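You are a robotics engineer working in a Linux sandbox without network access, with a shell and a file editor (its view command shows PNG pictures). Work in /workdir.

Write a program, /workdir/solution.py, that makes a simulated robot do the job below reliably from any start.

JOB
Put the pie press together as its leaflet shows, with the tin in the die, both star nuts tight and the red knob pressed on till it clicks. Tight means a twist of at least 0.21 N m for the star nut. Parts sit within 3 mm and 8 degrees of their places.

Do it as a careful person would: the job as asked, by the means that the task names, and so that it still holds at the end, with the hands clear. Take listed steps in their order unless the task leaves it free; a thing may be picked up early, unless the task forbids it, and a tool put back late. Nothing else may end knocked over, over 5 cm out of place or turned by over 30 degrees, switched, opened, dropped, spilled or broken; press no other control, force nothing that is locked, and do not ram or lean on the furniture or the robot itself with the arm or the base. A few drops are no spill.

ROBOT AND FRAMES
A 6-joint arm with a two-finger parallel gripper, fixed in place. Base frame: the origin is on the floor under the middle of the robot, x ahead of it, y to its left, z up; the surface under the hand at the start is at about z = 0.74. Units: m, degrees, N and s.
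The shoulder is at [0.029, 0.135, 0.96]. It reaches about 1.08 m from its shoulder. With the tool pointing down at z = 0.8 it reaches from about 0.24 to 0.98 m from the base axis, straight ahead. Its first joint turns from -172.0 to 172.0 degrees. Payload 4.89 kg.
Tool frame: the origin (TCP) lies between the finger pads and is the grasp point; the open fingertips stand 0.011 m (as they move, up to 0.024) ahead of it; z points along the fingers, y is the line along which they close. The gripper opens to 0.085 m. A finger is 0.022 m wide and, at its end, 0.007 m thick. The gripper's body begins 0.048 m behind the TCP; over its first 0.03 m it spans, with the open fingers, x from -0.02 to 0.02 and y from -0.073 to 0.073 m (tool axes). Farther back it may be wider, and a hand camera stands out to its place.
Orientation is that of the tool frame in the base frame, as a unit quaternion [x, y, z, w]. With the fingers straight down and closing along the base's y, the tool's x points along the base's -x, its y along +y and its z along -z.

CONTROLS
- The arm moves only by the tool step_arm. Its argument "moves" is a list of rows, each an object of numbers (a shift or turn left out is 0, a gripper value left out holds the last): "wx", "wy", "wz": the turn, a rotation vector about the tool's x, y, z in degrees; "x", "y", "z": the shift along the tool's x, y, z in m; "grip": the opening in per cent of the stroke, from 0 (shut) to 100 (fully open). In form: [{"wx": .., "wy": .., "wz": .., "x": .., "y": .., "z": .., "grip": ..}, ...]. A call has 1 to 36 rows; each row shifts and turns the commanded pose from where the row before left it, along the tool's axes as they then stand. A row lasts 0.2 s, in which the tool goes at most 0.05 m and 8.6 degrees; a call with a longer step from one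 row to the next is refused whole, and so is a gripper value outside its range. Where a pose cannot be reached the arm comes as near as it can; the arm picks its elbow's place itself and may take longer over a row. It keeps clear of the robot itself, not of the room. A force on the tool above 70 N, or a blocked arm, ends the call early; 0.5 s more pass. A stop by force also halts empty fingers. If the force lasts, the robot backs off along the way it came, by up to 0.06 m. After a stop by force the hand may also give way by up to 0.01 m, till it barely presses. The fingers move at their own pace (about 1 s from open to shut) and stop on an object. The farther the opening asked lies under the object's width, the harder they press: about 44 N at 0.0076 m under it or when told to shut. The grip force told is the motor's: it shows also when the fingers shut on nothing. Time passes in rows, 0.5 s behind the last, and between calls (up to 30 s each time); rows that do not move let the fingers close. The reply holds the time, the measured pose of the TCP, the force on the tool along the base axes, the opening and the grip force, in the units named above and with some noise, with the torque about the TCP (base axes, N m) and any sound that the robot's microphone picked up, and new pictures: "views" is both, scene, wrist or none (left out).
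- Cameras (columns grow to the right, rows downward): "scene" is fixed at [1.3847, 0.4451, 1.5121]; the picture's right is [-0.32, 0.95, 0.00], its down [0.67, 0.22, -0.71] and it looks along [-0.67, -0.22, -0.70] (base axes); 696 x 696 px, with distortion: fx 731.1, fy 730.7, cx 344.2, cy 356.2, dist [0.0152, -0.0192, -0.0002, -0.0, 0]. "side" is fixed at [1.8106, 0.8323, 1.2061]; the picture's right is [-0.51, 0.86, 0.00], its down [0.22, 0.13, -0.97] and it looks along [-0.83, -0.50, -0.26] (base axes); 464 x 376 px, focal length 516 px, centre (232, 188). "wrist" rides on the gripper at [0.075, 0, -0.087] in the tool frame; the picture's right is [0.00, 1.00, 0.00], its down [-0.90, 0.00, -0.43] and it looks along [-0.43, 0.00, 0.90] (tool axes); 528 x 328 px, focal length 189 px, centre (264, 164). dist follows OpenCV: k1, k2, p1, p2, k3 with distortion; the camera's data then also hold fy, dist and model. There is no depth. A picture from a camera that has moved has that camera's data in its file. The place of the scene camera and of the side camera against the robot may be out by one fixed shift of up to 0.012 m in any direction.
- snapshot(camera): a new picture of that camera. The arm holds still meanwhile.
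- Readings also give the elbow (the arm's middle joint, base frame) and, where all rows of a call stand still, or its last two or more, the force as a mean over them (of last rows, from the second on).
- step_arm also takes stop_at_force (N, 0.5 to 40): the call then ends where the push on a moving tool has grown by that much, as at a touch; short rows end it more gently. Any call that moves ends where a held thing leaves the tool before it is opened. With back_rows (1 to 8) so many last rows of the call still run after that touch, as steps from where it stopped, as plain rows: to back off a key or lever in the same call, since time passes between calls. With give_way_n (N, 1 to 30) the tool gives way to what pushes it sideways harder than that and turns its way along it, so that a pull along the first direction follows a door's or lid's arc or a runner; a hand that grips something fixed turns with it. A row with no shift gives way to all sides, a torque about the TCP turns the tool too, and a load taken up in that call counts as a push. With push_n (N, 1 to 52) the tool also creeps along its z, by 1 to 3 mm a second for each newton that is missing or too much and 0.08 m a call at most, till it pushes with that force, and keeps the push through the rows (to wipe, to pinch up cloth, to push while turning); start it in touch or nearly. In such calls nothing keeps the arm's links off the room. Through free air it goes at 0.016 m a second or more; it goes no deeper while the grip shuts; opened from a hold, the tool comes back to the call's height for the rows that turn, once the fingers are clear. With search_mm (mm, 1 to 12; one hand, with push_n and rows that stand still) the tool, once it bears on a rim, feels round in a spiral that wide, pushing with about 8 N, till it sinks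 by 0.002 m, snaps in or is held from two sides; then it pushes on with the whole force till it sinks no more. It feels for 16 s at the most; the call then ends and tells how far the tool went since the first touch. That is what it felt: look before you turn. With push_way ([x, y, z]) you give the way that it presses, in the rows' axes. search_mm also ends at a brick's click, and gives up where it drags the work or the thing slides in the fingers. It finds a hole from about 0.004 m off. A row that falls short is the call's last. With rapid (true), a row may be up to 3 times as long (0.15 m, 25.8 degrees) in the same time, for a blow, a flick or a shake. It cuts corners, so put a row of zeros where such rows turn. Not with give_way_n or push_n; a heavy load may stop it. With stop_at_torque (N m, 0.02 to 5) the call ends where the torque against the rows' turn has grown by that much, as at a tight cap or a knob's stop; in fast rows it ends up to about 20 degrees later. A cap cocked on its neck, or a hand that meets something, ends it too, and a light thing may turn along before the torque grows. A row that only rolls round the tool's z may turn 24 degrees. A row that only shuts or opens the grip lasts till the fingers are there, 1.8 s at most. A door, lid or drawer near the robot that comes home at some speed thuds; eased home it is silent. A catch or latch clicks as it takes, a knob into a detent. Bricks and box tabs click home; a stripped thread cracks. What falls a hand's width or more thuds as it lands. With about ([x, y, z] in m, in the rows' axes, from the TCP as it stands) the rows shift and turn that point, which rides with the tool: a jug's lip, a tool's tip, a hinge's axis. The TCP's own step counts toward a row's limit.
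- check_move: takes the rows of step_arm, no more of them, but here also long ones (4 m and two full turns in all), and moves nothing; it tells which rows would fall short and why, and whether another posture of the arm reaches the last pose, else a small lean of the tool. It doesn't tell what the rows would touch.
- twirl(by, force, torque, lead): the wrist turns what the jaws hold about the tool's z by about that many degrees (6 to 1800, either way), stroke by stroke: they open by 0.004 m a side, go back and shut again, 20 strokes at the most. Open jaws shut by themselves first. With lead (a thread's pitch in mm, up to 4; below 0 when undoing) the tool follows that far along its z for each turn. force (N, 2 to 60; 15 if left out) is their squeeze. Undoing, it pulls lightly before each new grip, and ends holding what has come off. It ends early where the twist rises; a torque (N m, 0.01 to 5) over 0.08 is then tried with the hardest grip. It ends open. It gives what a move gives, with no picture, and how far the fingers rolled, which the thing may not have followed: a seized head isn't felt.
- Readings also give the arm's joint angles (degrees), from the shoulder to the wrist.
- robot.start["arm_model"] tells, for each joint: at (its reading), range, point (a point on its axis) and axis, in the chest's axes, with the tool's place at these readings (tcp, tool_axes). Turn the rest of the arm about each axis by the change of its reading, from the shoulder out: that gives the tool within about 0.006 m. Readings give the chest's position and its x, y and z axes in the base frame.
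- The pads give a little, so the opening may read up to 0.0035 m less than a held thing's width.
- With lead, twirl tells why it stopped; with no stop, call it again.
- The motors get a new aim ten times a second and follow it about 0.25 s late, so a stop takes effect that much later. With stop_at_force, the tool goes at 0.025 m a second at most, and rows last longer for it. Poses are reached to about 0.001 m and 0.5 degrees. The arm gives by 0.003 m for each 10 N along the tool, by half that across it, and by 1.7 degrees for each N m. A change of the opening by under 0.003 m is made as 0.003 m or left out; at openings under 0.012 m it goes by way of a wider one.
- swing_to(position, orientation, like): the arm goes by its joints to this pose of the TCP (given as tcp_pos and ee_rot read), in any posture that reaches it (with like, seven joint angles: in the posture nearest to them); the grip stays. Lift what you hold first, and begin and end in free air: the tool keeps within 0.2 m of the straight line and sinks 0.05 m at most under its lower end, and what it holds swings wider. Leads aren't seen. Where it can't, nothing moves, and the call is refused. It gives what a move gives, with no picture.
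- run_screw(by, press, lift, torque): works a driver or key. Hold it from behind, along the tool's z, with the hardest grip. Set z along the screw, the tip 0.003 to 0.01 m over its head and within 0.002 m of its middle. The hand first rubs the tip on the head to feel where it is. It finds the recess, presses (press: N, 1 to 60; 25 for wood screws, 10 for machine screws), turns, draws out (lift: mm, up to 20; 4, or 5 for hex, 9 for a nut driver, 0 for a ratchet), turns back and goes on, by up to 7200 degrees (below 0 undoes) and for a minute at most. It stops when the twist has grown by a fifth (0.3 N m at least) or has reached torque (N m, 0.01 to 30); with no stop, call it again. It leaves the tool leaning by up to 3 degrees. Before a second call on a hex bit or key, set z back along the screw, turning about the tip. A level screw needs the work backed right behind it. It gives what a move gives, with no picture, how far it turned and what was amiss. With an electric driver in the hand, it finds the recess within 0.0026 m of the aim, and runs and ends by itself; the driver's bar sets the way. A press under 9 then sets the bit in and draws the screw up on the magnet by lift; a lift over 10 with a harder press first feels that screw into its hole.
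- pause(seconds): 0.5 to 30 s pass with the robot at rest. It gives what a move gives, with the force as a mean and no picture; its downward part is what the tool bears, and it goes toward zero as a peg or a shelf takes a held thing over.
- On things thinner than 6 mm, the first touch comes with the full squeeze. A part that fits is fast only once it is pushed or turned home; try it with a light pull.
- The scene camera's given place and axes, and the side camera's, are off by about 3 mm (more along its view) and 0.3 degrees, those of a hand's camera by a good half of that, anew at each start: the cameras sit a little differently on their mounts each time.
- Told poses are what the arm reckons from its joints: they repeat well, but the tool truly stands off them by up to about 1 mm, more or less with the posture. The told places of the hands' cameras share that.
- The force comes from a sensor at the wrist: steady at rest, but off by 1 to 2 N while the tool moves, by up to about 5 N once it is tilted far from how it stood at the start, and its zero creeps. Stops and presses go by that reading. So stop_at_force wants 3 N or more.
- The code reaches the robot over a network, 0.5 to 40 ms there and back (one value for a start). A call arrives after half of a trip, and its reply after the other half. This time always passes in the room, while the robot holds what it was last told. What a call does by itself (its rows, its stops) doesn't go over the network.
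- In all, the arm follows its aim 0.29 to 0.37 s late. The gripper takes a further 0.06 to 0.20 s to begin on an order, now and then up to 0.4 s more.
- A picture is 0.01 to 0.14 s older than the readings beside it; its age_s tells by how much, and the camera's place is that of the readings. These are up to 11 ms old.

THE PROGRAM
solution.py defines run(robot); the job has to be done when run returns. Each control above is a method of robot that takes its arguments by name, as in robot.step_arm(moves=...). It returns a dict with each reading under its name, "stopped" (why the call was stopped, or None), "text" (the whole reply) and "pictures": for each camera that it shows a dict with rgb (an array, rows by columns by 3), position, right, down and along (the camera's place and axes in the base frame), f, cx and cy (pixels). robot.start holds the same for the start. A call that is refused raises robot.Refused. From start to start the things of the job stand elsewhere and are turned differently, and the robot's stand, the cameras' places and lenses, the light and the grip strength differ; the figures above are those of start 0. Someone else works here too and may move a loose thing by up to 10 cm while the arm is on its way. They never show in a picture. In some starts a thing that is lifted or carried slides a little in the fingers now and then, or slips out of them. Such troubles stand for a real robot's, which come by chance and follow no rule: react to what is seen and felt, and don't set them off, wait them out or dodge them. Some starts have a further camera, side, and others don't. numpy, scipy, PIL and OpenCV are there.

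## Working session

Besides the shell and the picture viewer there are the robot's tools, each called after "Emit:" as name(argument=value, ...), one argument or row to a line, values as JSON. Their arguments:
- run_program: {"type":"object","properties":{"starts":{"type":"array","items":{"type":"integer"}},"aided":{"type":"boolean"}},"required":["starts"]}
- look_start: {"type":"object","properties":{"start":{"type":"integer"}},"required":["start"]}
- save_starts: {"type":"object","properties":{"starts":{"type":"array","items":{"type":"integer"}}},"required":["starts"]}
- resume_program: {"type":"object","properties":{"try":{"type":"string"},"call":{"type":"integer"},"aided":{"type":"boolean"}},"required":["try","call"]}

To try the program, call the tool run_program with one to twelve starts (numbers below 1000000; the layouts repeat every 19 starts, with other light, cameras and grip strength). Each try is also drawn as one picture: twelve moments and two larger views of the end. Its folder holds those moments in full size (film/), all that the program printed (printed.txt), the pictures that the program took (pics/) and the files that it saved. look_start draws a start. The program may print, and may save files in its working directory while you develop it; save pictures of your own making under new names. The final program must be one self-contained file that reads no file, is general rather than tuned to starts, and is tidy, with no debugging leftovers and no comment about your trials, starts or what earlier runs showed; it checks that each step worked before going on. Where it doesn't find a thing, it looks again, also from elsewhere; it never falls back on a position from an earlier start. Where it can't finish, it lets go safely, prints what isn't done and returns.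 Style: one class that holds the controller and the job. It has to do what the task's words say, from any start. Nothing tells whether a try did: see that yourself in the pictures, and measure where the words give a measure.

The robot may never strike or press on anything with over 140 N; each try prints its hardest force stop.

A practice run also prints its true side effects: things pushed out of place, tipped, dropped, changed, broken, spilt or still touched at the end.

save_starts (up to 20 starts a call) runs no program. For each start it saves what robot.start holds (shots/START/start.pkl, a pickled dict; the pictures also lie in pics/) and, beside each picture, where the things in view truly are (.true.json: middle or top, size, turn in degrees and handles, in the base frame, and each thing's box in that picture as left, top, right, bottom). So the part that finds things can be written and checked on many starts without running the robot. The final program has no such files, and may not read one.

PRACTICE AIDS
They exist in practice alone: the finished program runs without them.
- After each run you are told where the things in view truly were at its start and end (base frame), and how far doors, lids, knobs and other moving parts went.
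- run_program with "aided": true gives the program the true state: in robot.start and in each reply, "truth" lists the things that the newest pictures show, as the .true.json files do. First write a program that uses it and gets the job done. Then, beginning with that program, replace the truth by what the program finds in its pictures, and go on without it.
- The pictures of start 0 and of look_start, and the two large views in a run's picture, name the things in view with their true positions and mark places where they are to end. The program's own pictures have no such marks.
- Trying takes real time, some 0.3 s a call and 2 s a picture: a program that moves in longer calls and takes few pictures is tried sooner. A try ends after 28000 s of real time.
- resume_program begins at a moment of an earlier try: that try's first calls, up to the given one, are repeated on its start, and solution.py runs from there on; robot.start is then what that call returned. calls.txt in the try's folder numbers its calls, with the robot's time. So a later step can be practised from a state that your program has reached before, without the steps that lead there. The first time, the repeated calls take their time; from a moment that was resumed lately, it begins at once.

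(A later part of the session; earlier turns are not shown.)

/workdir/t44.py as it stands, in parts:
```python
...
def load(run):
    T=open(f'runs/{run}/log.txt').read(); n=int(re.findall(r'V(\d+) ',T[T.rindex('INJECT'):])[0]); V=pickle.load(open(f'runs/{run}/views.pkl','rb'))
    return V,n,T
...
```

Emit:
run_program(
  starts=[142,143,144,145,146,147,148,149,150,151,152,153],
)

```text
start 142: the program ran to its end; ended at 717 s after 371 calls; force stops 0; side effects: none; picture: runs/032_start142/film.png
truly, at the start (base frame, m): pie press base middle [0.63, 0.075, 0.81], turned 180.0 degrees; bottom die middle [0.797, 0.017, 0.758], turned 149.0 degrees; party pie tin middle [0.904, -0.012, 0.751], turned 155.0 degrees; crimping plate middle [0.768, 0.244, 0.756], turned 176.0 degrees; top punch middle [0.484, 0.15, 0.802], turned -177.0 degrees; crosshead middle [0.509, 0.245, 0.748], turned 179.0 degrees; guide bush middle [0.563, 0.295, 0.751], turned 179.0 degrees; stop collar middle [0.523, -0.03, 0.746], turned -112.0 degrees; spacer sleeve middle [0.783, 0.096, 0.761], turned 57.0 degrees; spacer sleeve middle [0.905, 0.072, 0.761], turned 37.0 degrees; star nut middle [0.457, -0.034, 0.748], turned -103.0 degrees; star nut middle [0.387, -0.094, 0.748], turned -95.0 degrees; palm knob middle [0.566, 0.172, 0.757], turned 129.0 degrees; plate rest middle [0.768, 0.244, 0.746], turned 176.0 degrees; pie press leaflet middle [0.609, -0.233, 0.873], turned 178.0 degrees
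truly, at the end (base frame, m): pie press base middle [0.63, 0.075, 0.81], turned -180.0 degrees; bottom die middle [0.63, 0.075, 0.777], turned 104.0 degrees; party pie tin middle [0.631, 0.075, 0.784], turned 155.0 degrees; crimping plate middle [0.63, 0.075, 0.799], turned 180.0 degrees; top punch middle [0.63, 0.075, 0.837], turned -177.0 degrees; crosshead middle [0.63, 0.074, 0.854], turned -180.0 degrees; guide bush middle [0.631, 0.075, 0.861], turned 89.0 degrees; stop collar middle [0.631, 0.075, 0.878], turned -82.0 degrees; spacer sleeve middle [0.702, 0.075, 0.824], turned 73.0 degrees; spacer sleeve middle [0.558, 0.075, 0.824], turned 36.0 degrees; star nut middle [0.558, 0.075, 0.87], turned -126.0 degrees; star nut middle [0.702, 0.075, 0.87], turned -88.0 degrees; palm knob middle [0.63, 0.075, 0.904], turned -170.0 degrees; plate rest middle [0.768, 0.244, 0.746], turned 176.0 degrees; pie press leaflet middle [0.609, -0.233, 0.873], turned 178.0 degrees; white pastry box lid flap middle [0.962, 0.135, 0.741], turned to 0.0 degrees (shut 90.0, open 0.0)
truly, parts that move: white pastry box lid flap turns from 90 (shut) to 0 (open) degrees: 0 at the start, 0 to 0 on the way, 0 at the end; white pastry box lid turns from 90 (shut) to 0 (open) degrees: 0 at the start, 0 to 0 on the way, 0 at the end; white pastry box left lid wing turns from 90 (shut) to 0 (open) degrees: 0 at the start, 0 to 0 on the way, 0 at the end; white pastry box right lid wing turns from 90 (shut) to 0 (open) degrees: 0 at the start, 0 to 0 on the way, 0 at the end
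The pie press is put together: both nuts bore 0.39 N m or more, and the knob clicked.

start 143: the program ran to its end; ended at 727 s after 375 calls; force stops 0; side effects: none; picture: runs/032_start143/film.png
truly, at the start (base frame, m): pie press base middle [0.73, 0.175, 0.81], turned 180.0 degrees; bottom die middle [0.881, 0.23, 0.758], turned 2.0 degrees; party pie tin middle [1.004, 0.12, 0.751], turned -64.0 degrees; crimping plate middle [0.842, 0.343, 0.756], turned -165.0 degrees; top punch middle [0.648, 0.083, 0.802], turned 77.0 degrees; crosshead middle [0.573, 0.36, 0.748], turned 174.0 degrees; guide bush middle [0.574, 0.045, 0.751], turned 40.0 degrees; stop collar middle [0.499, 0.187, 0.746], turned -101.0 degrees; spacer sleeve middle [0.897, 0.133, 0.761], turned 141.0 degrees; spacer sleeve middle [0.673, 0.299, 0.761], turned 72.0 degrees; star nut middle [0.597, 0.171, 0.748], turned 88.0 degrees; star nut middle [0.715, 0.076, 0.748], turned 111.0 degrees; palm knob middle [0.587, 0.261, 0.757], turned -43.0 degrees; pie press leaflet middle [0.695, -0.127, 0.873], turned 180.0 degrees
truly, at the end (base frame, m): pie press base middle [0.73, 0.175, 0.81], turned -180.0 degrees; bottom die middle [0.731, 0.175, 0.777], turned 48.0 degrees; party pie tin middle [0.731, 0.175, 0.784], turned -65.0 degrees; crimping plate middle [0.73, 0.175, 0.799], turned -180.0 degrees; top punch middle [0.731, 0.175, 0.837], turned 78.0 degrees; crosshead middle [0.73, 0.175, 0.854], turned -180.0 degrees; guide bush middle [0.73, 0.175, 0.861], turned -35.0 degrees; stop collar middle [0.731, 0.175, 0.878], turned -116.0 degrees; spacer sleeve middle [0.802, 0.175, 0.824], turned 143.0 degrees; spacer sleeve middle [0.658, 0.175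, 0.824], turned 72.0 degrees; star nut middle [0.658, 0.175, 0.87], turned 48.0 degrees; star nut middle [0.802, 0.175, 0.87], turned 36.0 degrees; palm knob middle [0.73, 0.175, 0.904], turned -58.0 degrees; plate rest middle [0.842, 0.343, 0.746], turned -165.0 degrees; pie press leaflet middle [0.695, -0.127, 0.873], turned 180.0 degrees; white pastry box lid flap middle [1.062, 0.235, 0.741], turned to 0.0 degrees (shut 90.0, open 0.0)
truly, parts that move: white pastry box lid flap turns from 90 (shut) to 0 (open) degrees: 0 at the start, 0 to 0 on the way, 0 at the end; white pastry box lid turns from 90 (shut) to 0 (open) degrees: 0 at the start, 0 to 0 on the way, 0 at the end; white pastry box left lid wing turns from 90 (shut) to 0 (open) degrees: 0 at the start, 0 to 0 on the way, 0 at the end; white pastry box right lid wing turns from 90 (shut) to 0 (open) degrees: 0 at the start, 0 to 0 on the way, 0 at the end
The pie press is put together: both nuts bore 0.36 N m or more, and the knob clicked.

start 144: the program ran to its end; ended at 764 s after 374 calls; force stops 0; side effects: none; picture: runs/032_start144/film.png
truly, at the start (base frame, m): pie press base middle [0.682, 0.175, 0.81], turned -169.0 degrees; bottom die middle [0.959, 0.031, 0.758], turned 110.0 degrees; party pie tin middle [0.898, 0.217, 0.751], turned -82.0 degrees; crimping plate middle [0.803, 0.318, 0.756], turned -175.0 degrees; top punch middle [0.562, 0.014, 0.802], turned 53.0 degrees; crosshead middle [0.589, 0.316, 0.748], turned 176.0 degrees; guide bush middle [0.53, 0.252, 0.751], turned -48.0 degrees; stop collar middle [0.502, 0.096, 0.746], turned 106.0 degrees; spacer sleeve middle [0.911, 0.126, 0.761], turned 34.0 degrees; spacer sleeve middle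 [0.836, 0.157, 0.761], turned 36.0 degrees; star nut middle [0.453, 0.261, 0.748], turned 57.0 degrees; star nut middle [0.632, 0.037, 0.748], turned -69.0 degrees; palm knob middle [0.706, 0.031, 0.757], turned -15.0 degrees; plate rest middle [0.803, 0.318, 0.746], turned -175.0 degrees
truly, at the end (base frame, m): pie press base middle [0.682, 0.175, 0.81], turned -169.0 degrees; bottom die middle [0.682, 0.175, 0.777], turned 76.0 degrees; party pie tin middle [0.682, 0.175, 0.784], turned -45.0 degrees; crimping plate middle [0.683, 0.175, 0.799], turned -169.0 degrees; top punch middle [0.683, 0.175, 0.837], turned 79.0 degrees; crosshead middle [0.683, 0.175, 0.854], turned -169.0 degrees; guide bush middle [0.683, 0.175, 0.861], turned 38.0 degrees; stop collar middle [0.683, 0.175, 0.878], turned 177.0 degrees; spacer sleeve middle [0.753, 0.189, 0.824], turned 47.0 degrees; spacer sleeve middle [0.612, 0.161, 0.824], turned 20.0 degrees; star nut middle [0.753, 0.189, 0.87], turned -101.0 degrees; star nut middle [0.612, 0.161, 0.87], turned -97.0 degrees; palm knob middle [0.683, 0.175, 0.904], turned 10.0 degrees; plate rest middle [0.803, 0.318, 0.746], turned -175.0 degrees; pie press leaflet middle [0.661, -0.163, 0.873], turned 180.0 degrees; white pastry box lid flap middle [1.012, 0.235, 0.741], turned to 0.0 degrees (shut 90.0, open 0.0)
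truly, parts that move: white pastry box lid flap turns from 90 (shut) to 0 (open) degrees: 0 at the start, 0 to 0 on the way, 0 at the end; white pastry box lid turns from 90 (shut) to 0 (open) degrees: 0 at the start, 0 to 0 on the way, 0 at the end; white pastry box left lid wing turns from 90 (shut) to 0 (open) degrees: 0 at the start, 0 to 0 on the way, 0 at the end; white pastry box right lid wing turns from 90 (shut) to 0 (open) degrees: 0 at the start, 0 to 0 on the way, 0 at the end
The pie press is put together: both nuts bore 0.35 N m or more, and the knob clicked.

start 145: the program ran to its end; ended at 829 s after 405 calls; force stops 0; side effects: none; picture: runs/032_start145/film.png
truly, at the start (base frame, m): pie press base middle [0.64, -0.173, 0.81], turned -135.0 degrees; bottom die middle [0.73, -0.002, 0.758], turned -70.0 degrees; party pie tin middle [0.883, -0.092, 0.751], turned 63.0 degrees; crimping plate middle [0.651, 0.069, 0.756], turned -124.0 degrees; top punch middle [0.652, -0.327, 0.802], turned -71.0 degrees; crosshead middle [0.435, -0.135, 0.748], turned -147.0 degrees; guide bush middle [0.533, -0.288, 0.751], turned -80.0 degrees; stop collar middle [0.692, -0.254, 0.746], turned 104.0 degrees; spacer sleeve middle [0.782, -0.202, 0.761], turned -137.0 degrees; spacer sleeve middle [0.837, -0.13, 0.761], turned 47.0 degrees; star nut middle [0.47, -0.256, 0.748], turned -17.0 degrees; star nut middle [0.52, -0.154, 0.748], turned 1.0 degrees; palm knob middle [0.776, -0.092, 0.757], turned 14.0 degrees
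truly, at the end (base frame, m): pie press base middle [0.64, -0.173, 0.81], turned -135.0 degrees; bottom die middle [0.64, -0.174, 0.777], turned -55.0 degrees; party pie tin middle [0.64, -0.174, 0.784], turned 47.0 degrees; crimping plate middle [0.64, -0.173, 0.799], turned -135.0 degrees; top punch middle [0.64, -0.174, 0.837], turned -62.0 degrees; crosshead middle [0.64, -0.173, 0.854], turned -135.0 degrees; guide bush middle [0.641, -0.174, 0.861], turned -36.0 degrees; stop collar middle [0.64, -0.174, 0.878], turned 81.0 degrees; spacer sleeve middle [0.589, -0.224, 0.824], turned -137.0 degrees; spacer sleeve middle [0.691, -0.122, 0.824], turned 71.0 degrees; star nut middle [0.589, -0.224, 0.87], turned -67.0 degrees; star nut middle [0.691, -0.122, 0.87], turned -48.0 degrees; palm knob middle [0.64, -0.174, 0.904], turned 13.0 degrees; plate rest middle [0.651, 0.069, 0.746], turned -124.0 degrees; pie press leaflet middle [0.838, -0.435, 0.873], turned -138.0 degrees; white pastry box lid flap middle [0.832, 0.104, 0.741], turned to 0.0 degrees (shut 90.0, open 0.0)
truly, parts that move: white pastry box lid flap turns from 90 (shut) to 0 (open) degrees: 0 at the start, 0 to 0 on the way, 0 at the end; white pastry box left lid wing turns from 90 (shut) to 0 (open) degrees: 0 at the start, 0 to 0 on the way, 0 at the end; white pastry box lid turns from 90 (shut) to 0 (open) degrees: 0 at the start, 0 to 0 on the way, 0 at the end; white pastry box right lid wing turns from 90 (shut) to 0 (open) degrees: 0 at the start, 0 to 0 on the way, 0 at the end
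The pie press is put together: both nuts bore 0.40 N m or more, and the knob clicked.

start 146: the program ran to its end; ended at 700 s after 372 calls; force stops 0; side effects: none; picture: runs/032_start146/film.png
truly, at the start (base frame, m): pie press base middle [0.68, 0.125, 0.81], turned 180.0 degrees; bottom die middle [0.835, 0.145, 0.758], turned -130.0 degrees; party pie tin middle [0.747, 0.002, 0.751], turned 96.0 degrees; crimping plate middle [0.805, 0.303, 0.756], turned 173.0 degrees; top punch middle [0.516, 0.17, 0.802], turned 112.0 degrees; crosshead middle [0.593, 0.301, 0.748], turned -180.0 degrees; guide bush middle [0.509, -0.04, 0.751], turned 180.0 degrees; stop collar middle [0.517, 0.046, 0.746], turned -33.0 degrees; spacer sleeve middle [0.861, 0.064, 0.761], turned 154.0 degrees; spacer sleeve middle [0.793, 0.227, 0.761], turned -86.0 degrees; star nut middle [0.605, 0.225, 0.748], turned 128.0 degrees; star nut middle [0.44, 0.115, 0.748], turned -154.0 degrees; palm knob middle [0.622, 0.002, 0.757], turned 160.0 degrees; plate rest middle [0.805, 0.303, 0.746], turned 173.0 degrees
truly, at the end (base frame, m): pie press base middle [0.68, 0.125, 0.81], turned 180.0 degrees; bottom die middle [0.681, 0.125, 0.777], turned -146.0 degrees; party pie tin middle [0.681, 0.125, 0.784], turned 110.0 degrees; crimping plate middle [0.68, 0.126, 0.799], turned 180.0 degrees; top punch middle [0.68, 0.125, 0.837], turned 112.0 degrees; crosshead middle [0.68, 0.126, 0.854], turned -180.0 degrees; guide bush middle [0.68, 0.125, 0.861], turned -165.0 degrees; stop collar middle [0.68, 0.125, 0.878], turned -18.0 degrees; spacer sleeve middle [0.752, 0.125, 0.824], turned 153.0 degrees; spacer sleeve middle [0.609, 0.125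, 0.824], turned -132.0 degrees; star nut middle [0.752, 0.125, 0.87], turned 64.0 degrees; star nut middle [0.608, 0.125, 0.87], turned -51.0 degrees; palm knob middle [0.68, 0.125, 0.904], turned 175.0 degrees; plate rest middle [0.805, 0.303, 0.746], turned 173.0 degrees; pie press leaflet middle [0.79, -0.194, 0.873], turned -177.0 degrees; white pastry box lid flap middle [1.012, 0.185, 0.741], turned to 0.0 degrees (shut 90.0, open 0.0)
truly, parts that move: white pastry box lid flap turns from 90 (shut) to 0 (open) degrees: 0 at the start, 0 to 0 on the way, 0 at the end; white pastry box lid turns from 90 (shut) to 0 (open) degrees: 0 at the start, 0 to 0 on the way, 0 at the end; white pastry box left lid wing turns from 90 (shut) to 0 (open) degrees: 0 at the start, 0 to 0 on the way, 0 at the end; white pastry box right lid wing turns from 90 (shut) to 0 (open) degrees: 0 at the start, 0 to 0 on the way, 0 at the end
The pie press is put together: both nuts bore 0.36 N m or more, and the knob clicked.

start 147: the program ran to its end; ended at 706 s after 364 calls; force stops 0; side effects: none; picture: runs/032_start147/film.png
truly, at the start (base frame, m): pie press base middle [0.684, 0.126, 0.81], turned -11.0 degrees; bottom die middle [0.976, -0.006, 0.758], turned 93.0 degrees; party pie tin middle [0.867, 0.074, 0.751], turned -61.0 degrees; crimping plate middle [0.775, 0.273, 0.756], turned 161.0 degrees; top punch middle [0.376, -0.016, 0.802], turned 60.0 degrees; crosshead middle [0.473, 0.227, 0.748], turned 73.0 degrees; guide bush middle [0.612, 0.253, 0.751], turned -84.0 degrees; stop collar middle [0.367, 0.154, 0.746], turned 94.0 degrees; spacer sleeve middle [0.901, 0.18, 0.761], turned 126.0 degrees; spacer sleeve middle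 [0.595, -0.009, 0.761], turned -41.0 degrees; star nut middle [0.446, 0.046, 0.748], turned -30.0 degrees; star nut middle [0.554, 0.248, 0.748], turned 146.0 degrees; palm knob middle [0.524, 0.072, 0.757], turned 13.0 degrees
truly, at the end (base frame, m): pie press base middle [0.684, 0.126, 0.81], turned -11.0 degrees; bottom die middle [0.684, 0.126, 0.777], turned 158.0 degrees; party pie tin middle [0.684, 0.126, 0.784], turned -75.0 degrees; crimping plate middle [0.684, 0.127, 0.799], turned 168.0 degrees; top punch middle [0.685, 0.127, 0.837], turned 123.0 degrees; crosshead middle [0.684, 0.126, 0.854], turned -11.0 degrees; guide bush middle [0.685, 0.127, 0.861], turned 159.0 degrees; stop collar middle [0.685, 0.127, 0.878], turned 143.0 degrees; spacer sleeve middle [0.754, 0.113, 0.824], turned 127.0 degrees; spacer sleeve middle [0.614, 0.141, 0.824], turned -24.0 degrees; star nut middle [0.755, 0.112, 0.87], turned -74.0 degrees; star nut middle [0.614, 0.141, 0.87], turned 98.0 degrees; palm knob middle [0.685, 0.127, 0.904], turned 31.0 degrees; plate rest middle [0.775, 0.273, 0.746], turned 161.0 degrees; pie press leaflet middle [0.644, -0.162, 0.873], turned -174.0 degrees; white pastry box lid flap middle [0.962, 0.185, 0.741], turned to 0.0 degrees (shut 90.0, open 0.0)
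truly, parts that move: white pastry box lid flap turns from 90 (shut) to 0 (open) degrees: 0 at the start, 0 to 0 on the way, 0 at the end; white pastry box lid turns from 90 (shut) to 0 (open) degrees: 0 at the start, 0 to 0 on the way, 0 at the end; white pastry box left lid wing turns from 90 (shut) to 0 (open) degrees: 0 at the start, 0 to 0 on the way, 0 at the end; white pastry box right lid wing turns from 90 (shut) to 0 (open) degrees: 0 at the start, 0 to 0 on the way, 0 at the end
The pie press is put together: both nuts bore 0.35 N m or more, and the knob clicked.

start 148: the program ran to its end; ended at 766 s after 377 calls; force stops 0; side effects: none; picture: runs/032_start148/film.png
truly, at the start (base frame, m): pie press base middle [0.686, 0.171, 0.81], turned 175.0 degrees; bottom die middle [0.912, 0.231, 0.758], turned 136.0 degrees; party pie tin middle [0.961, 0.097, 0.751], turned 22.0 degrees; crimping plate middle [0.821, 0.347, 0.756], turned 166.0 degrees; top punch middle [0.532, 0.215, 0.802], turned -54.0 degrees; crosshead middle [0.576, 0.346, 0.748], turned 177.0 degrees; guide bush middle [0.493, 0.04, 0.751], turned 60.0 degrees; stop collar middle [0.76, 0.005, 0.746], turned 103.0 degrees; spacer sleeve middle [0.831, 0.234, 0.761], turned -68.0 degrees; spacer sleeve middle [0.84, 0.157, 0.761], turned 31.0 degrees; star nut middle [0.501, 0.132, 0.748], turned 38.0 degrees; star nut middle [0.603, 0.264, 0.748], turned 81.0 degrees; palm knob middle [0.687, 0.063, 0.757], turned 123.0 degrees
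truly, at the end (base frame, m): pie press base middle [0.686, 0.17, 0.81], turned 175.0 degrees; bottom die middle [0.687, 0.171, 0.777], turned 113.0 degrees; party pie tin middle [0.687, 0.171, 0.784], turned 32.0 degrees; crimping plate middle [0.687, 0.17, 0.799], turned 175.0 degrees; top punch middle [0.687, 0.17, 0.837], turned -59.0 degrees; crosshead middle [0.687, 0.17, 0.854], turned 175.0 degrees; guide bush middle [0.687, 0.17, 0.861], turned 68.0 degrees; stop collar middle [0.687, 0.17, 0.878], turned 97.0 degrees; spacer sleeve middle [0.615, 0.176, 0.824], turned -60.0 degrees; spacer sleeve middle [0.758, 0.164, 0.824], turned 11.0 degrees; star nut middle [0.758, 0.164, 0.87], turned -1.0 degrees; star nut middle [0.615, 0.177, 0.87], turned 128.0 degrees; palm knob middle [0.687, 0.17, 0.904], turned 133.0 degrees; plate rest middle [0.821, 0.346, 0.746], turned 166.0 degrees; pie press leaflet middle [0.729, -0.139, 0.873], turned 176.0 degrees; white pastry box lid flap middle [1.012, 0.235, 0.741], turned to 0.0 degrees (shut 90.0, open 0.0)
truly, parts that move: white pastry box lid flap turns from 90 (shut) to 0 (open) degrees: 0 at the start, 0 to 0 on the way, 0 at the end; white pastry box lid turns from 90 (shut) to 0 (open) degrees: 0 at the start, 0 to 0 on the way, 0 at the end; white pastry box left lid wing turns from 90 (shut) to 0 (open) degrees: 0 at the start, 0 to 0 on the way, 0 at the end; white pastry box right lid wing turns from 90 (shut) to 0 (open) degrees: 0 at the start, 0 to 0 on the way, 0 at the end
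The pie press is put together: both nuts bore 0.38 N m or more, and the knob clicked.

start 149: the program ran to its end; ended at 745 s after 377 calls; force stops 0; side effects: none; picture: runs/032_start149/film.png
truly, at the start (base frame, m): pie press base middle [0.616, 0.123, 0.81], turned -92.0 degrees; bottom die middle [0.842, 0.155, 0.758], turned -103.0 degrees; party pie tin middle [0.764, -0.012, 0.751], turned -18.0 degrees; crimping plate middle [0.723, 0.308, 0.756], turned -178.0 degrees; top punch middle [0.584, -0.04, 0.802], turned -65.0 degrees; crosshead middle [0.524, 0.286, 0.748], turned 166.0 degrees; guide bush middle [0.73, 0.187, 0.751], turned 24.0 degrees; stop collar middle [0.469, 0.084, 0.746], turned 38.0 degrees; spacer sleeve middle [0.95, -0.051, 0.761], turned 101.0 degrees; spacer sleeve middle [0.756, 0.131, 0.761], turned -93.0 degrees; star nut middle [0.504, 0.186, 0.748], turned -25.0 degrees; star nut middle [0.442, -0.021, 0.748], turned 30.0 degrees; palm knob middle [0.807, 0.081, 0.757], turned 90.0 degrees; pie press leaflet middle [0.684, -0.193, 0.873], turned 176.0 degrees
truly, at the end (base frame, m): pie press base middle [0.616, 0.123, 0.81], turned -92.0 degrees; bottom die middle [0.616, 0.124, 0.777], turned -60.0 degrees; party pie tin middle [0.617, 0.124, 0.784], turned 25.0 degrees; crimping plate middle [0.616, 0.124, 0.799], turned -91.0 degrees; top punch middle [0.616, 0.123, 0.837], turned -52.0 degrees; crosshead middle [0.617, 0.124, 0.854], turned -92.0 degrees; guide bush middle [0.616, 0.123, 0.861], turned 69.0 degrees; stop collar middle [0.616, 0.123, 0.878], turned 111.0 degrees; spacer sleeve middle [0.614, 0.052, 0.824], turned 83.0 degrees; spacer sleeve middle [0.618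, 0.196, 0.824], turned -47.0 degrees; star nut middle [0.618, 0.195, 0.87], turned -55.0 degrees; star nut middle [0.614, 0.051, 0.87], turned -1.0 degrees; palm knob middle [0.616, 0.123, 0.904], turned 88.0 degrees; plate rest middle [0.723, 0.308, 0.746], turned -178.0 degrees; pie press leaflet middle [0.684, -0.193, 0.873], turned 176.0 degrees
truly, parts that move: white pastry box lid flap turns from 90 (shut) to 0 (open) degrees: 0 at the start, 0 to 0 on the way, 0 at the end; white pastry box lid turns from 90 (shut) to 0 (open) degrees: 0 at the start, 0 to 0 on the way, 0 at the end; white pastry box right lid wing turns from 90 (shut) to 0 (open) degrees: 0 at the start, 0 to 0 on the way, 0 at the end; white pastry box left lid wing turns from 90 (shut) to 0 (open) degrees: 0 at the start, 0 to 0 on the way, 0 at the end
The pie press is put together: both nuts bore 0.37 N m or more, and the knob clicked.

start 150: the program ran to its end; ended at 383 s after 100 calls; force stops 0; side effects: none; picture: runs/032_start150/film.png
truly, at the start (base frame, m): pie press base middle [0.742, 0.171, 0.81], turned 179.0 degrees; bottom die middle [0.968, 0.268, 0.758], turned 16.0 degrees; party pie tin middle [0.781, 0.06, 0.751], turned -56.0 degrees; crimping plate middle [0.799, 0.354, 0.756], turned -175.0 degrees; top punch middle [0.685, 0.056, 0.802], turned -146.0 degrees; crosshead middle [0.585, 0.247, 0.748], turned -93.0 degrees; guide bush middle [0.517, 0.303, 0.751], turned 107.0 degrees; stop collar middle [0.516, 0.188, 0.746], turned -149.0 degrees; spacer sleeve middle [0.828, 0.277, 0.761], turned 160.0 degrees; spacer sleeve middle [0.954, 0.086, 0.761], turned -148.0 degrees; star nut middle [0.673, 0.284, 0.748],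 turned -167.0 degrees; star nut middle [0.589, 0.075, 0.748], turned -154.0 degrees; palm knob middle [0.9, 0.084, 0.757], turned 96.0 degrees
truly, at the end (base frame, m): pie press base middle [0.742, 0.171, 0.81], turned 179.0 degrees; bottom die middle [1.081, 0.324, 0.761], turned 164.0 degrees; party pie tin middle [0.781, 0.06, 0.751], turned -56.0 degrees; crimping plate middle [0.799, 0.354, 0.756], turned -175.0 degrees; top punch middle [0.685, 0.056, 0.802], turned -146.0 degrees; crosshead middle [0.585, 0.247, 0.748], turned -93.0 degrees; guide bush middle [0.517, 0.303, 0.751], turned 107.0 degrees; stop collar middle [0.516, 0.188, 0.746], turned -149.0 degrees; spacer sleeve middle [0.828, 0.277, 0.761], turned 160.0 degrees; spacer sleeve middle [0.954, 0.086, 0.761], turned -148.0 degrees; star nut middle [0.673, 0.284, 0.748], turned -167.0 degrees; star nut middle [0.589, 0.075, 0.748], turned -154.0 degrees; palm knob middle [0.9, 0.084, 0.757], turned 96.0 degrees; pie press leaflet middle [0.813, -0.109, 0.873], turned -179.0 degrees; plate rest middle [0.799, 0.354, 0.746], turned -175.0 degrees; white pastry box lid flap middle [1.062, 0.235, 0.741], turned to 0.0 degrees (shut 90.0, open 0.0)
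truly, parts that move: white pastry box lid flap turns from 90 (shut) to 0 (open) degrees: 0 at the start, 0 to 0 on the way, 0 at the end; white pastry box lid turns from 90 (shut) to 0 (open) degrees: 0 at the start, 0 to 0 on the way, -0 at the end; white pastry box right lid wing turns from 90 (shut) to 0 (open) degrees: 0 at the start, 0 to 0 on the way, -0 at the end; white pastry box left lid wing turns from 90 (shut) to 0 (open) degrees: 0 at the start, 0 to 0 on the way, 0 at the end
Stopped: the die was not found. Not done: fit the die, fit the tin, fit the plate, fit the punch, fit the sleeve, fit the sleeve, fit the crosshead, fit the bush, fit the nut, fit the nut, fit the collar, fit the knob, tighten the nuts, press the knob home.

start 151: the program ran to its end; ended at 718 s after 365 calls; force stops 0; side effects: none; picture: runs/032_start151/film.png
truly, at the start (base frame, m): pie press base middle [0.611, 0.106, 0.81], turned 179.0 degrees; bottom die middle [0.871, 0.157, 0.758], turned 82.0 degrees; party pie tin middle [0.947, -0.051, 0.751], turned -5.0 degrees; crimping plate middle [0.806, 0.298, 0.756], turned 166.0 degrees; top punch middle [0.794, 0.082, 0.802], turned 74.0 degrees; crosshead middle [0.506, 0.29, 0.748], turned 180.0 degrees; guide bush middle [0.525, 0.341, 0.751], turned 161.0 degrees; stop collar middle [0.559, 0.205, 0.746], turned 99.0 degrees; spacer sleeve middle [0.792, -0.009, 0.761], turned 88.0 degrees; spacer sleeve middle [0.745, 0.171, 0.761], turned 50.0 degrees; star nut middle [0.498, 0.227, 0.748], turned 70.0 degrees; star nut middle [0.437, 0.097, 0.748], turned -65.0 degrees; palm knob middle [0.475, 0.009, 0.757], turned 36.0 degrees; plate rest middle [0.806, 0.298, 0.746], turned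 166.0 degrees; pie press leaflet middle [0.638, -0.166, 0.873], turned -179.0 degrees
truly, at the end (base frame, m): pie press base middle [0.611, 0.106, 0.81], turned 179.0 degrees; bottom die middle [0.612, 0.106, 0.777], turned 36.0 degrees; party pie tin middle [0.612, 0.107, 0.784], turned 56.0 degrees; crimping plate middle [0.612, 0.106, 0.799], turned 179.0 degrees; top punch middle [0.612, 0.106, 0.837], turned 73.0 degrees; crosshead middle [0.612, 0.106, 0.854], turned 179.0 degrees; guide bush middle [0.612, 0.106, 0.861], turned -19.0 degrees; stop collar middle [0.612, 0.106, 0.878], turned 143.0 degrees; spacer sleeve middle [0.683, 0.105, 0.824], turned 102.0 degrees; spacer sleeve middle [0.54, 0.107, 0.824], turned 49.0 degrees; star nut middle [0.683, 0.105, 0.87], turned 31.0 degrees; star nut middle [0.539, 0.108, 0.87], turned -106.0 degrees; palm knob middle [0.612, 0.106, 0.904], turned 50.0 degrees; pie press leaflet middle [0.638, -0.166, 0.873], turned -179.0 degrees; plate rest middle [0.806, 0.298, 0.746], turned 166.0 degrees
truly, parts that move: white pastry box lid flap turns from 90 (shut) to 0 (open) degrees: 0 at the start, 0 to 0 on the way, 0 at the end; white pastry box left lid wing turns from 90 (shut) to 0 (open) degrees: 0 at the start, 0 to 0 on the way, 0 at the end; white pastry box lid turns from 90 (shut) to 0 (open) degrees: 0 at the start, 0 to 0 on the way, 0 at the end; white pastry box right lid wing turns from 90 (shut) to 0 (open) degrees: 0 at the start, 0 to 0 on the way, 0 at the end
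The pie press is put together: both nuts bore 0.37 N m or more, and the knob clicked.

start 152: the program ran to its end; ended at 737 s after 368 calls; force stops 0; side effects: none; picture: runs/032_start152/film.png
truly, at the start (base frame, m): pie press base middle [0.721, 0.183, 0.81], turned 180.0 degrees; bottom die middle [0.892, 0.14, 0.758], turned 63.0 degrees; party pie tin middle [1.021, 0.079, 0.751], turned -23.0 degrees; crimping plate middle [0.933, 0.305, 0.756], turned 169.0 degrees; top punch middle [0.651, 0.037, 0.802], turned -112.0 degrees; crosshead middle [0.646, 0.37, 0.748], turned -177.0 degrees; guide bush middle [0.508, 0.004, 0.751], turned 119.0 degrees; stop collar middle [0.581, 0.269, 0.746], turned -45.0 degrees; spacer sleeve middle [0.93, 0.057, 0.761], turned 63.0 degrees; spacer sleeve middle [0.959, 0.219, 0.761], turned -143.0 degrees; star nut middle [0.797, 0.293, 0.748], turned 10.0 degrees; star nut middle [0.514, 0.214, 0.748], turned 7.0 degrees; palm knob middle [0.787, 0.029, 0.757], turned -135.0 degrees; pie press leaflet middle [0.773, -0.127, 0.873], turned 179.0 degrees
truly, at the end (base frame, m): pie press base middle [0.721, 0.183, 0.81], turned 180.0 degrees; bottom die middle [0.72, 0.182, 0.777], turned 93.0 degrees; party pie tin middle [0.721, 0.182, 0.784], turned -8.0 degrees; crimping plate middle [0.721, 0.183, 0.799], turned 180.0 degrees; top punch middle [0.721, 0.183, 0.837], turned -98.0 degrees; crosshead middle [0.721, 0.183, 0.854], turned 180.0 degrees; guide bush middle [0.721, 0.183, 0.861], turned 134.0 degrees; stop collar middle [0.721, 0.183, 0.878], turned -61.0 degrees; spacer sleeve middle [0.649, 0.183, 0.824], turned 64.0 degrees; spacer sleeve middle [0.793, 0.183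, 0.824], turned -156.0 degrees; star nut middle [0.792, 0.183, 0.87], turned -23.0 degrees; star nut middle [0.648, 0.183, 0.87], turned -95.0 degrees; palm knob middle [0.721, 0.183, 0.904], turned -120.0 degrees; pie press leaflet middle [0.773, -0.127, 0.873], turned 179.0 degrees; plate rest middle [0.933, 0.305, 0.746], turned 169.0 degrees
truly, parts that move: white pastry box lid flap turns from 90 (shut) to 0 (open) degrees: 0 at the start, 0 to 0 on the way, 0 at the end; white pastry box lid turns from 90 (shut) to 0 (open) degrees: 0 at the start, 0 to 0 on the way, 0 at the end; white pastry box left lid wing turns from 90 (shut) to 0 (open) degrees: 0 at the start, 0 to 0 on the way, 0 at the end; white pastry box right lid wing turns from 90 (shut) to 0 (open) degrees: 0 at the start, 0 to 0 on the way, 0 at the end
The pie press is put together: both nuts bore 0.37 N m or more, and the knob clicked.

start 153: the program ran to its end; ended at 764 s after 389 calls; force stops 0; side effects: none; picture: runs/032_start153/film.png
truly, at the start (base frame, m): pie press base middle [0.669, 0.185, 0.81], turned -177.0 degrees; bottom die middle [0.645, 0.053, 0.758], turned 78.0 degrees; party pie tin middle [0.848, 0.04, 0.751], turned 79.0 degrees; crimping plate middle [0.802, 0.312, 0.756], turned -170.0 degrees; top punch middle [0.457, 0.044, 0.802], turned -55.0 degrees; crosshead middle [0.581, 0.341, 0.748], turned 179.0 degrees; guide bush middle [0.712, 0.393, 0.751], turned 150.0 degrees; stop collar middle [0.561, 0.092, 0.746], turned 132.0 degrees; spacer sleeve middle [0.806, 0.107, 0.761], turned -48.0 degrees; spacer sleeve middle [0.871, 0.135, 0.761], turned -65.0 degrees; star nut middle [0.437, 0.376, 0.748], turned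 -127.0 degrees; star nut middle [0.512, 0.23, 0.748], turned 70.0 degrees; palm knob middle [0.634, 0.283, 0.757], turned 105.0 degrees; pie press leaflet middle [0.713, -0.124, 0.873], turned 178.0 degrees
truly, at the end (base frame, m): pie press base middle [0.669, 0.185, 0.81], turned -177.0 degrees; bottom die middle [0.669, 0.185, 0.777], turned 141.0 degrees; party pie tin middle [0.669, 0.185, 0.784], turned 127.0 degrees; crimping plate middle [0.669, 0.185, 0.799], turned -177.0 degrees; top punch middle [0.669, 0.185, 0.837], turned -37.0 degrees; crosshead middle [0.669, 0.185, 0.854], turned -177.0 degrees; guide bush middle [0.669, 0.185, 0.861], turned 161.0 degrees; stop collar middle [0.669, 0.185, 0.878], turned 120.0 degrees; spacer sleeve middle [0.597, 0.181, 0.824], turned -46.0 degrees; spacer sleeve middle [0.741, 0.189, 0.824], turned -63.0 degrees; star nut middle [0.741, 0.189, 0.87], turned 158.0 degrees; star nut middle [0.597, 0.181, 0.87], turned 20.0 degrees; palm knob middle [0.669, 0.185, 0.904], turned 153.0 degrees; plate rest middle [0.802, 0.312, 0.746], turned -170.0 degrees; pie press leaflet middle [0.713, -0.124, 0.873], turned 178.0 degrees
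truly, parts that move: white pastry box lid flap turns from 90 (shut) to 0 (open) degrees: 0 at the start, 0 to 0 on the way, 0 at the end; white pastry box lid turns from 90 (shut) to 0 (open) degrees: 0 at the start, 0 to 0 on the way, 0 at the end; white pastry box right lid wing turns from 90 (shut) to 0 (open) degrees: 0 at the start, 0 to 0 on the way, 0 at the end; white pastry box left lid wing turns from 90 (shut) to 0 (open) degrees: 0 at the start, 0 to 0 on the way, 0 at the end
The pie press is put together: both nuts bore 0.39 N m or more, and the knob clicked.
```

```bash
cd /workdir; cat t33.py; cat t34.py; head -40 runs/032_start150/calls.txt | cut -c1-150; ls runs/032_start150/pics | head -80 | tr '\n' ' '
```

```text
import sys, json, glob, os, numpy as np
from PIL import Image, ImageDraw
run=sys.argv[1]; a,b=int(sys.argv[2]),int(sys.argv[3])
fs=sorted(glob.glob(f'runs/{run}/pics/*_wrist.png'))[a:b]
W,H=212,132; n=8
sheet=Image.new('RGB',(W*n,H*((len(fs)+n-1)//n)))
for i,f in enumerate(fs):
    im=Image.open(f).convert('RGB').resize((W,H),Image.LANCZOS); ImageDraw.Draw(im).text((2,2),f'{a+i}:{os.path.basename(f)[:3]}',fill=(255,0,255))
    sheet.paste(im,(W*(i%n),H*(i//n)))
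sheet.save('v/sheet.png')
import sys, json, glob, numpy as np
for s in sys.argv[1:]:
    fs=sorted(glob.glob(f'runs/{s}/pics/*_wrist.json')); D=[json.load(open(f)) for f in fs]
    out=[]
    for i in range(10,len(D)-2):
        z=[D[i+k]['position'][2] for k in range(3)]
        r=[np.degrees(np.arctan2(D[i+k]['right'][1],D[i+k]['right'][0])) for k in range(3)]
        d=[abs((r[k+1]-r[k]+180)%360-180) for k in range(2)]
        if min(d)>100 and max(d)<140 and max(z)-min(z)<0.05: out.append(f'{i}(z{z[0]:.2f})')
    print(s,len(D),' '.join(out))
1 4.4 s step_arm
2 5.3 s step_arm
3 7.6 s step_arm
4 8.5 s step_arm
5 10.6 s step_arm
6 11.4 s step_arm
7 15.3 s step_arm
8 16.2 s step_arm
9 19.7 s step_arm
10 20.6 s step_arm
11 23.5 s step_arm
12 24.3 s step_arm
13 29.6 s step_arm
14 30.5 s step_arm
15 34.0 s step_arm
16 34.9 s step_arm
17 37.8 s step_arm
18 38.7 s step_arm
19 50.9 s step_arm
20 51.8 s step_arm
21 53.5 s step_arm
22 55.0 s step_arm
23 55.8 s step_arm
24 63.5 s step_arm
25 64.4 s step_arm
26 68.7 s step_arm
27 69.6 s step_arm
28 73.9 s step_arm
29 74.7 s step_arm
30 81.1 s step_arm
31 82.0 s step_arm
32 82.9 s step_arm
33 86.2 s step_arm
34 87.1 s step_arm
35 89.1 s step_arm
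36 89.9 s step_arm
37 91.8 s step_arm
38 94.0 s step_arm
39 94.8 s step_arm
40 99.3 s step_arm
000_scene.json 000_scene.png 000_side.json 000_side.png 000_wrist.json 000_wrist.png 002_wrist.json 002_wrist.png 005_wrist.json 005_wrist.png 008_wrist.json 008_wrist.png 010_wrist.json 010_wrist.png 013_wrist.json 013_wrist.png 016_wrist.json 016_wrist.png 019_wrist.json 019_wrist.png 021_wrist.json 021_wrist.png 024_wrist.json 024_wrist.png 027_wrist.json 027_wrist.png 030_wrist.json 030_wrist.png 033_wrist.json 033_wrist.png 036_wrist.json 036_wrist.png 039_wrist.json 039_wrist.png 042_wrist.json 042_wrist.png 046_wrist.json 046_wrist.png 048_wrist.json 048_wrist.png 052_wrist.json 052_wrist.png 055_wrist.json 055_wrist.png 058_wrist.json 058_wrist.png 061_wrist.json 061_wrist.png 064_wrist.json 064_wrist.png 066_wrist.json 066_wrist.png 069_wrist.json 069_wrist.png 072_wrist.json 072_wrist.png 075_wrist.json 075_wrist.png 078_wrist.json 078_wrist.png 081_wrist.json 081_wrist.png 084_wrist.json 084_wrist.png 087_wrist.json 087_wrist.png 090_wrist.json 090_wrist.png 092_wrist.json 092_wrist.png 094_wrist.json 094_wrist.png 097_wrist.json 097_wrist.png 099_wrist.json 099_wrist.png 101_wrist.json 101_wrist.png 104_wrist.json 104_wrist.png 
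```

View /workdir/runs/032_start150/film.png

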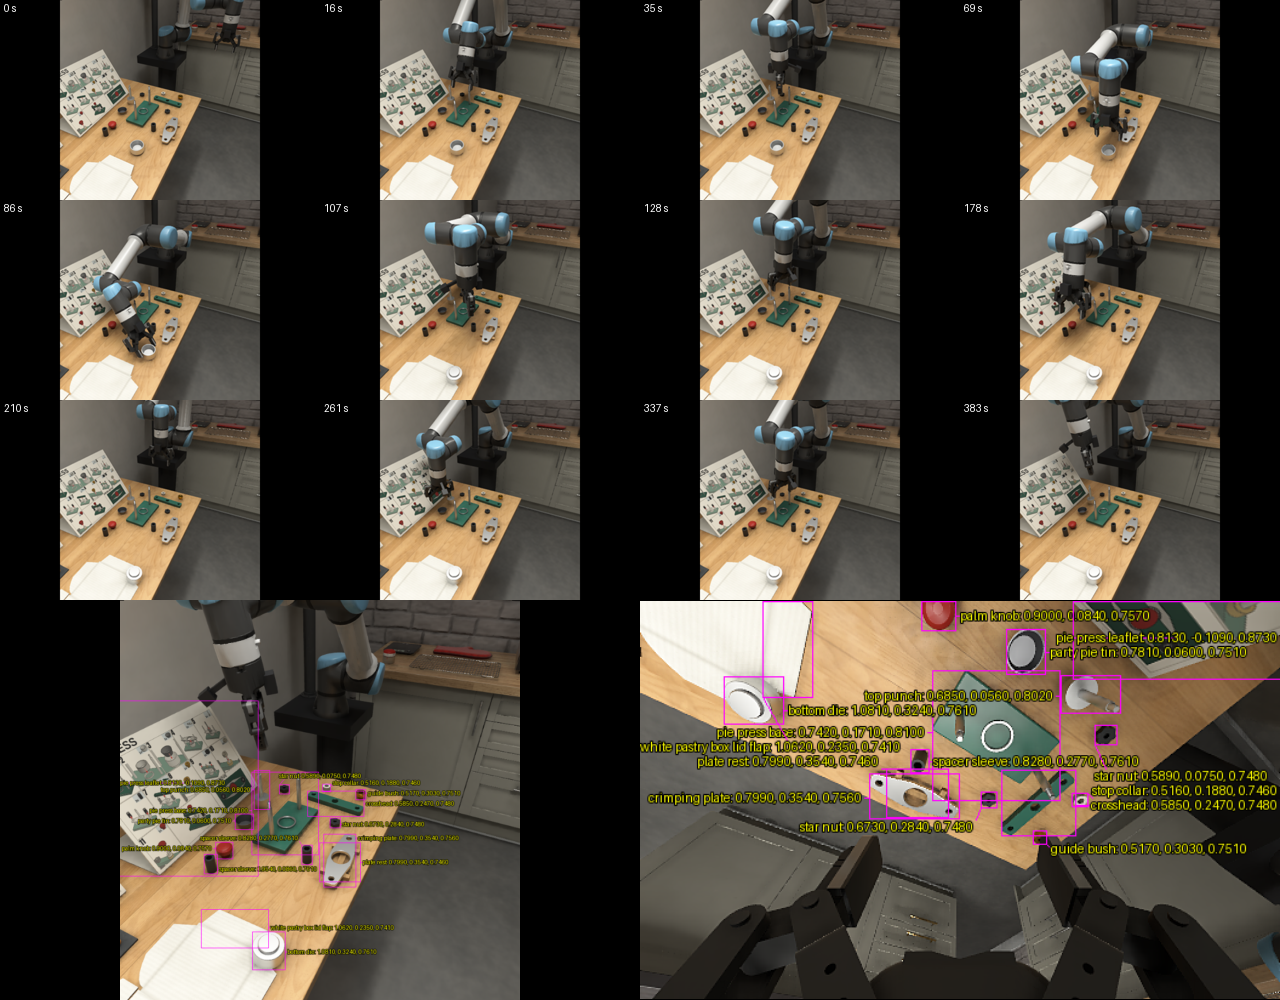

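```bash
cd /workdir; python3 - <<'EOF'
import glob,json,numpy as np
from PIL import Image, ImageDraw
fs=sorted(glob.glob('runs/032_start150/pics/*_wrist.png'))
idx=[10,11,12,13,14,15,16,17,18,19,20,21]
sheet=Image.new('RGB',(396*4,246*3))
for k,i in enumerate(idx):
    im=Image.open(fs[i]).convert('RGB').resize((396,246)); ImageDraw.Draw(im).text((2,2),fs[i][-13:-10],fill=(255,0,255)); sheet.paste(im,(396*(k%4),246*(k//4)))
sheet.save('v/sheet.png')
for i,f in enumerate(fs):
    d=json.load(open(f.replace('.png','.json'))); print(i,f[-13:-10],np.round(d['position'],3),np.round(d['along'],2), end=' | ' if i%2==0 else '\n')
EOF
```

```text
0 000 [0.222 0.476 1.09 ] [ 0.43 -0.   -0.9 ] | 1 002 [0.473 0.122 1.138] [ 0.43 -0.01 -0.9 ]
2 005 [0.667 0.164 1.137] [ 0.43  0.02 -0.9 ] | 3 008 [0.808 0.195 1.137] [ 0.43  0.04 -0.9 ]
4 010 [0.64  0.166 0.962] [ 0.77  0.04 -0.64] | 5 013 [0.722 0.101 1.002] [ 0.13  0.41 -0.9 ]
6 016 [0.805 0.127 1.002] [-0.34  0.26 -0.9 ] | 7 019 [0.708 0.17  1.024] [ 0.06  0.   -1.  ]
8 021 [0.716 0.241 1.003] [ 0.17 -0.4  -0.9 ] | 9 024 [0.8   0.223 1.003] [-0.32 -0.29 -0.9 ]
10 027 [0.878 0.247 0.913] [ 0.56  0.15 -0.81] | 11 030 [0.837 0.243 1.028] [ 0.43  0.06 -0.9 ]
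12 033 [0.915 0.381 0.916] [-0.18 -0.55 -0.81] | 13 036 [0.866 0.302 0.916] [ 0.57  0.12 -0.81]
14 039 [0.956 0.233 0.916] [-0.39  0.43 -0.81] | 15 042 [0.934 0.204 0.853] [ 0.23  0.88 -0.41]
16 046 [0.936 0.205 0.792] [ 0.23  0.88 -0.41] | 17 048 [0.936 0.205 0.792] [ 0.23  0.88 -0.41]
18 052 [0.931 0.204 0.984] [ 0.26  0.87 -0.41] | 19 055 [0.823 0.276 1.028] [ 0.42  0.08 -0.9 ]
20 058 [0.946 0.234 1.028] [-0.28  0.32 -0.9 ] | 21 061 [0.922 0.362 1.028] [-0.14 -0.41 -0.9 ]
22 064 [0.782 0.251 0.994] [-0.26 -0.52 -0.82] | 23 066 [0.654 0.167 0.994] [ 0.58  0.03 -0.81]
24 069 [0.791 0.097 0.994] [-0.31  0.49 -0.81] | 25 072 [ 0.806 -0.021  1.048] [ 0.42 -0.09 -0.9 ]
26 075 [0.891 0.18  0.997] [ 0.71  0.04 -0.7 ] | 27 078 [0.784 0.372 1.028] [ 0.41  0.13 -0.9 ]
28 081 [0.537 0.352 1.028] [ 0.4   0.17 -0.9 ] | 29 084 [0.418 0.155 1.028] [ 0.43  0.02 -0.9 ]
30 087 [ 0.558 -0.027  1.068] [ 0.41 -0.14 -0.9 ] | 31 090 [0.848 0.042 0.976] [-0.39 -0.42 -0.82]
32 092 [ 0.701 -0.004  0.997] [ 0.57 -0.13 -0.82] | 33 094 [ 0.814 -0.079  0.996] [-0.17  0.56 -0.81]
34 097 [0.831 0.131 0.916] [-0.34 -0.47 -0.82] | 35 099 [0.69  0.07  0.916] [ 0.58 -0.07 -0.81]
36 101 [ 0.815 -0.022  0.916] [-0.23  0.53 -0.81] | 37 104 [0.739 0.129 0.916] [-0.35 -0.46 -0.82]
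38 106 [0.597 0.07  0.916] [ 0.57 -0.08 -0.81] | 39 108 [ 0.72  -0.023  0.916] [-0.22  0.54 -0.81]
40 111 [0.71  0.252 0.937] [-0.26 -0.52 -0.82] | 41 113 [0.581 0.168 0.936] [ 0.58  0.04 -0.81]
42 115 [0.719 0.099 0.936] [-0.32  0.48 -0.82] | 43 118 [0.783 0.252 0.956] [-0.26 -0.52 -0.82]
44 120 [0.654 0.167 0.916] [ 0.58  0.03 -0.82] | 45 122 [0.79  0.098 0.956] [-0.31  0.49 -0.82]
46 125 [0.855 0.25  0.936] [-0.27 -0.52 -0.81] | 47 127 [0.726 0.167 0.936] [ 0.58  0.03 -0.81]
48 129 [0.862 0.096 0.937] [-0.31  0.49 -0.81] | 
```

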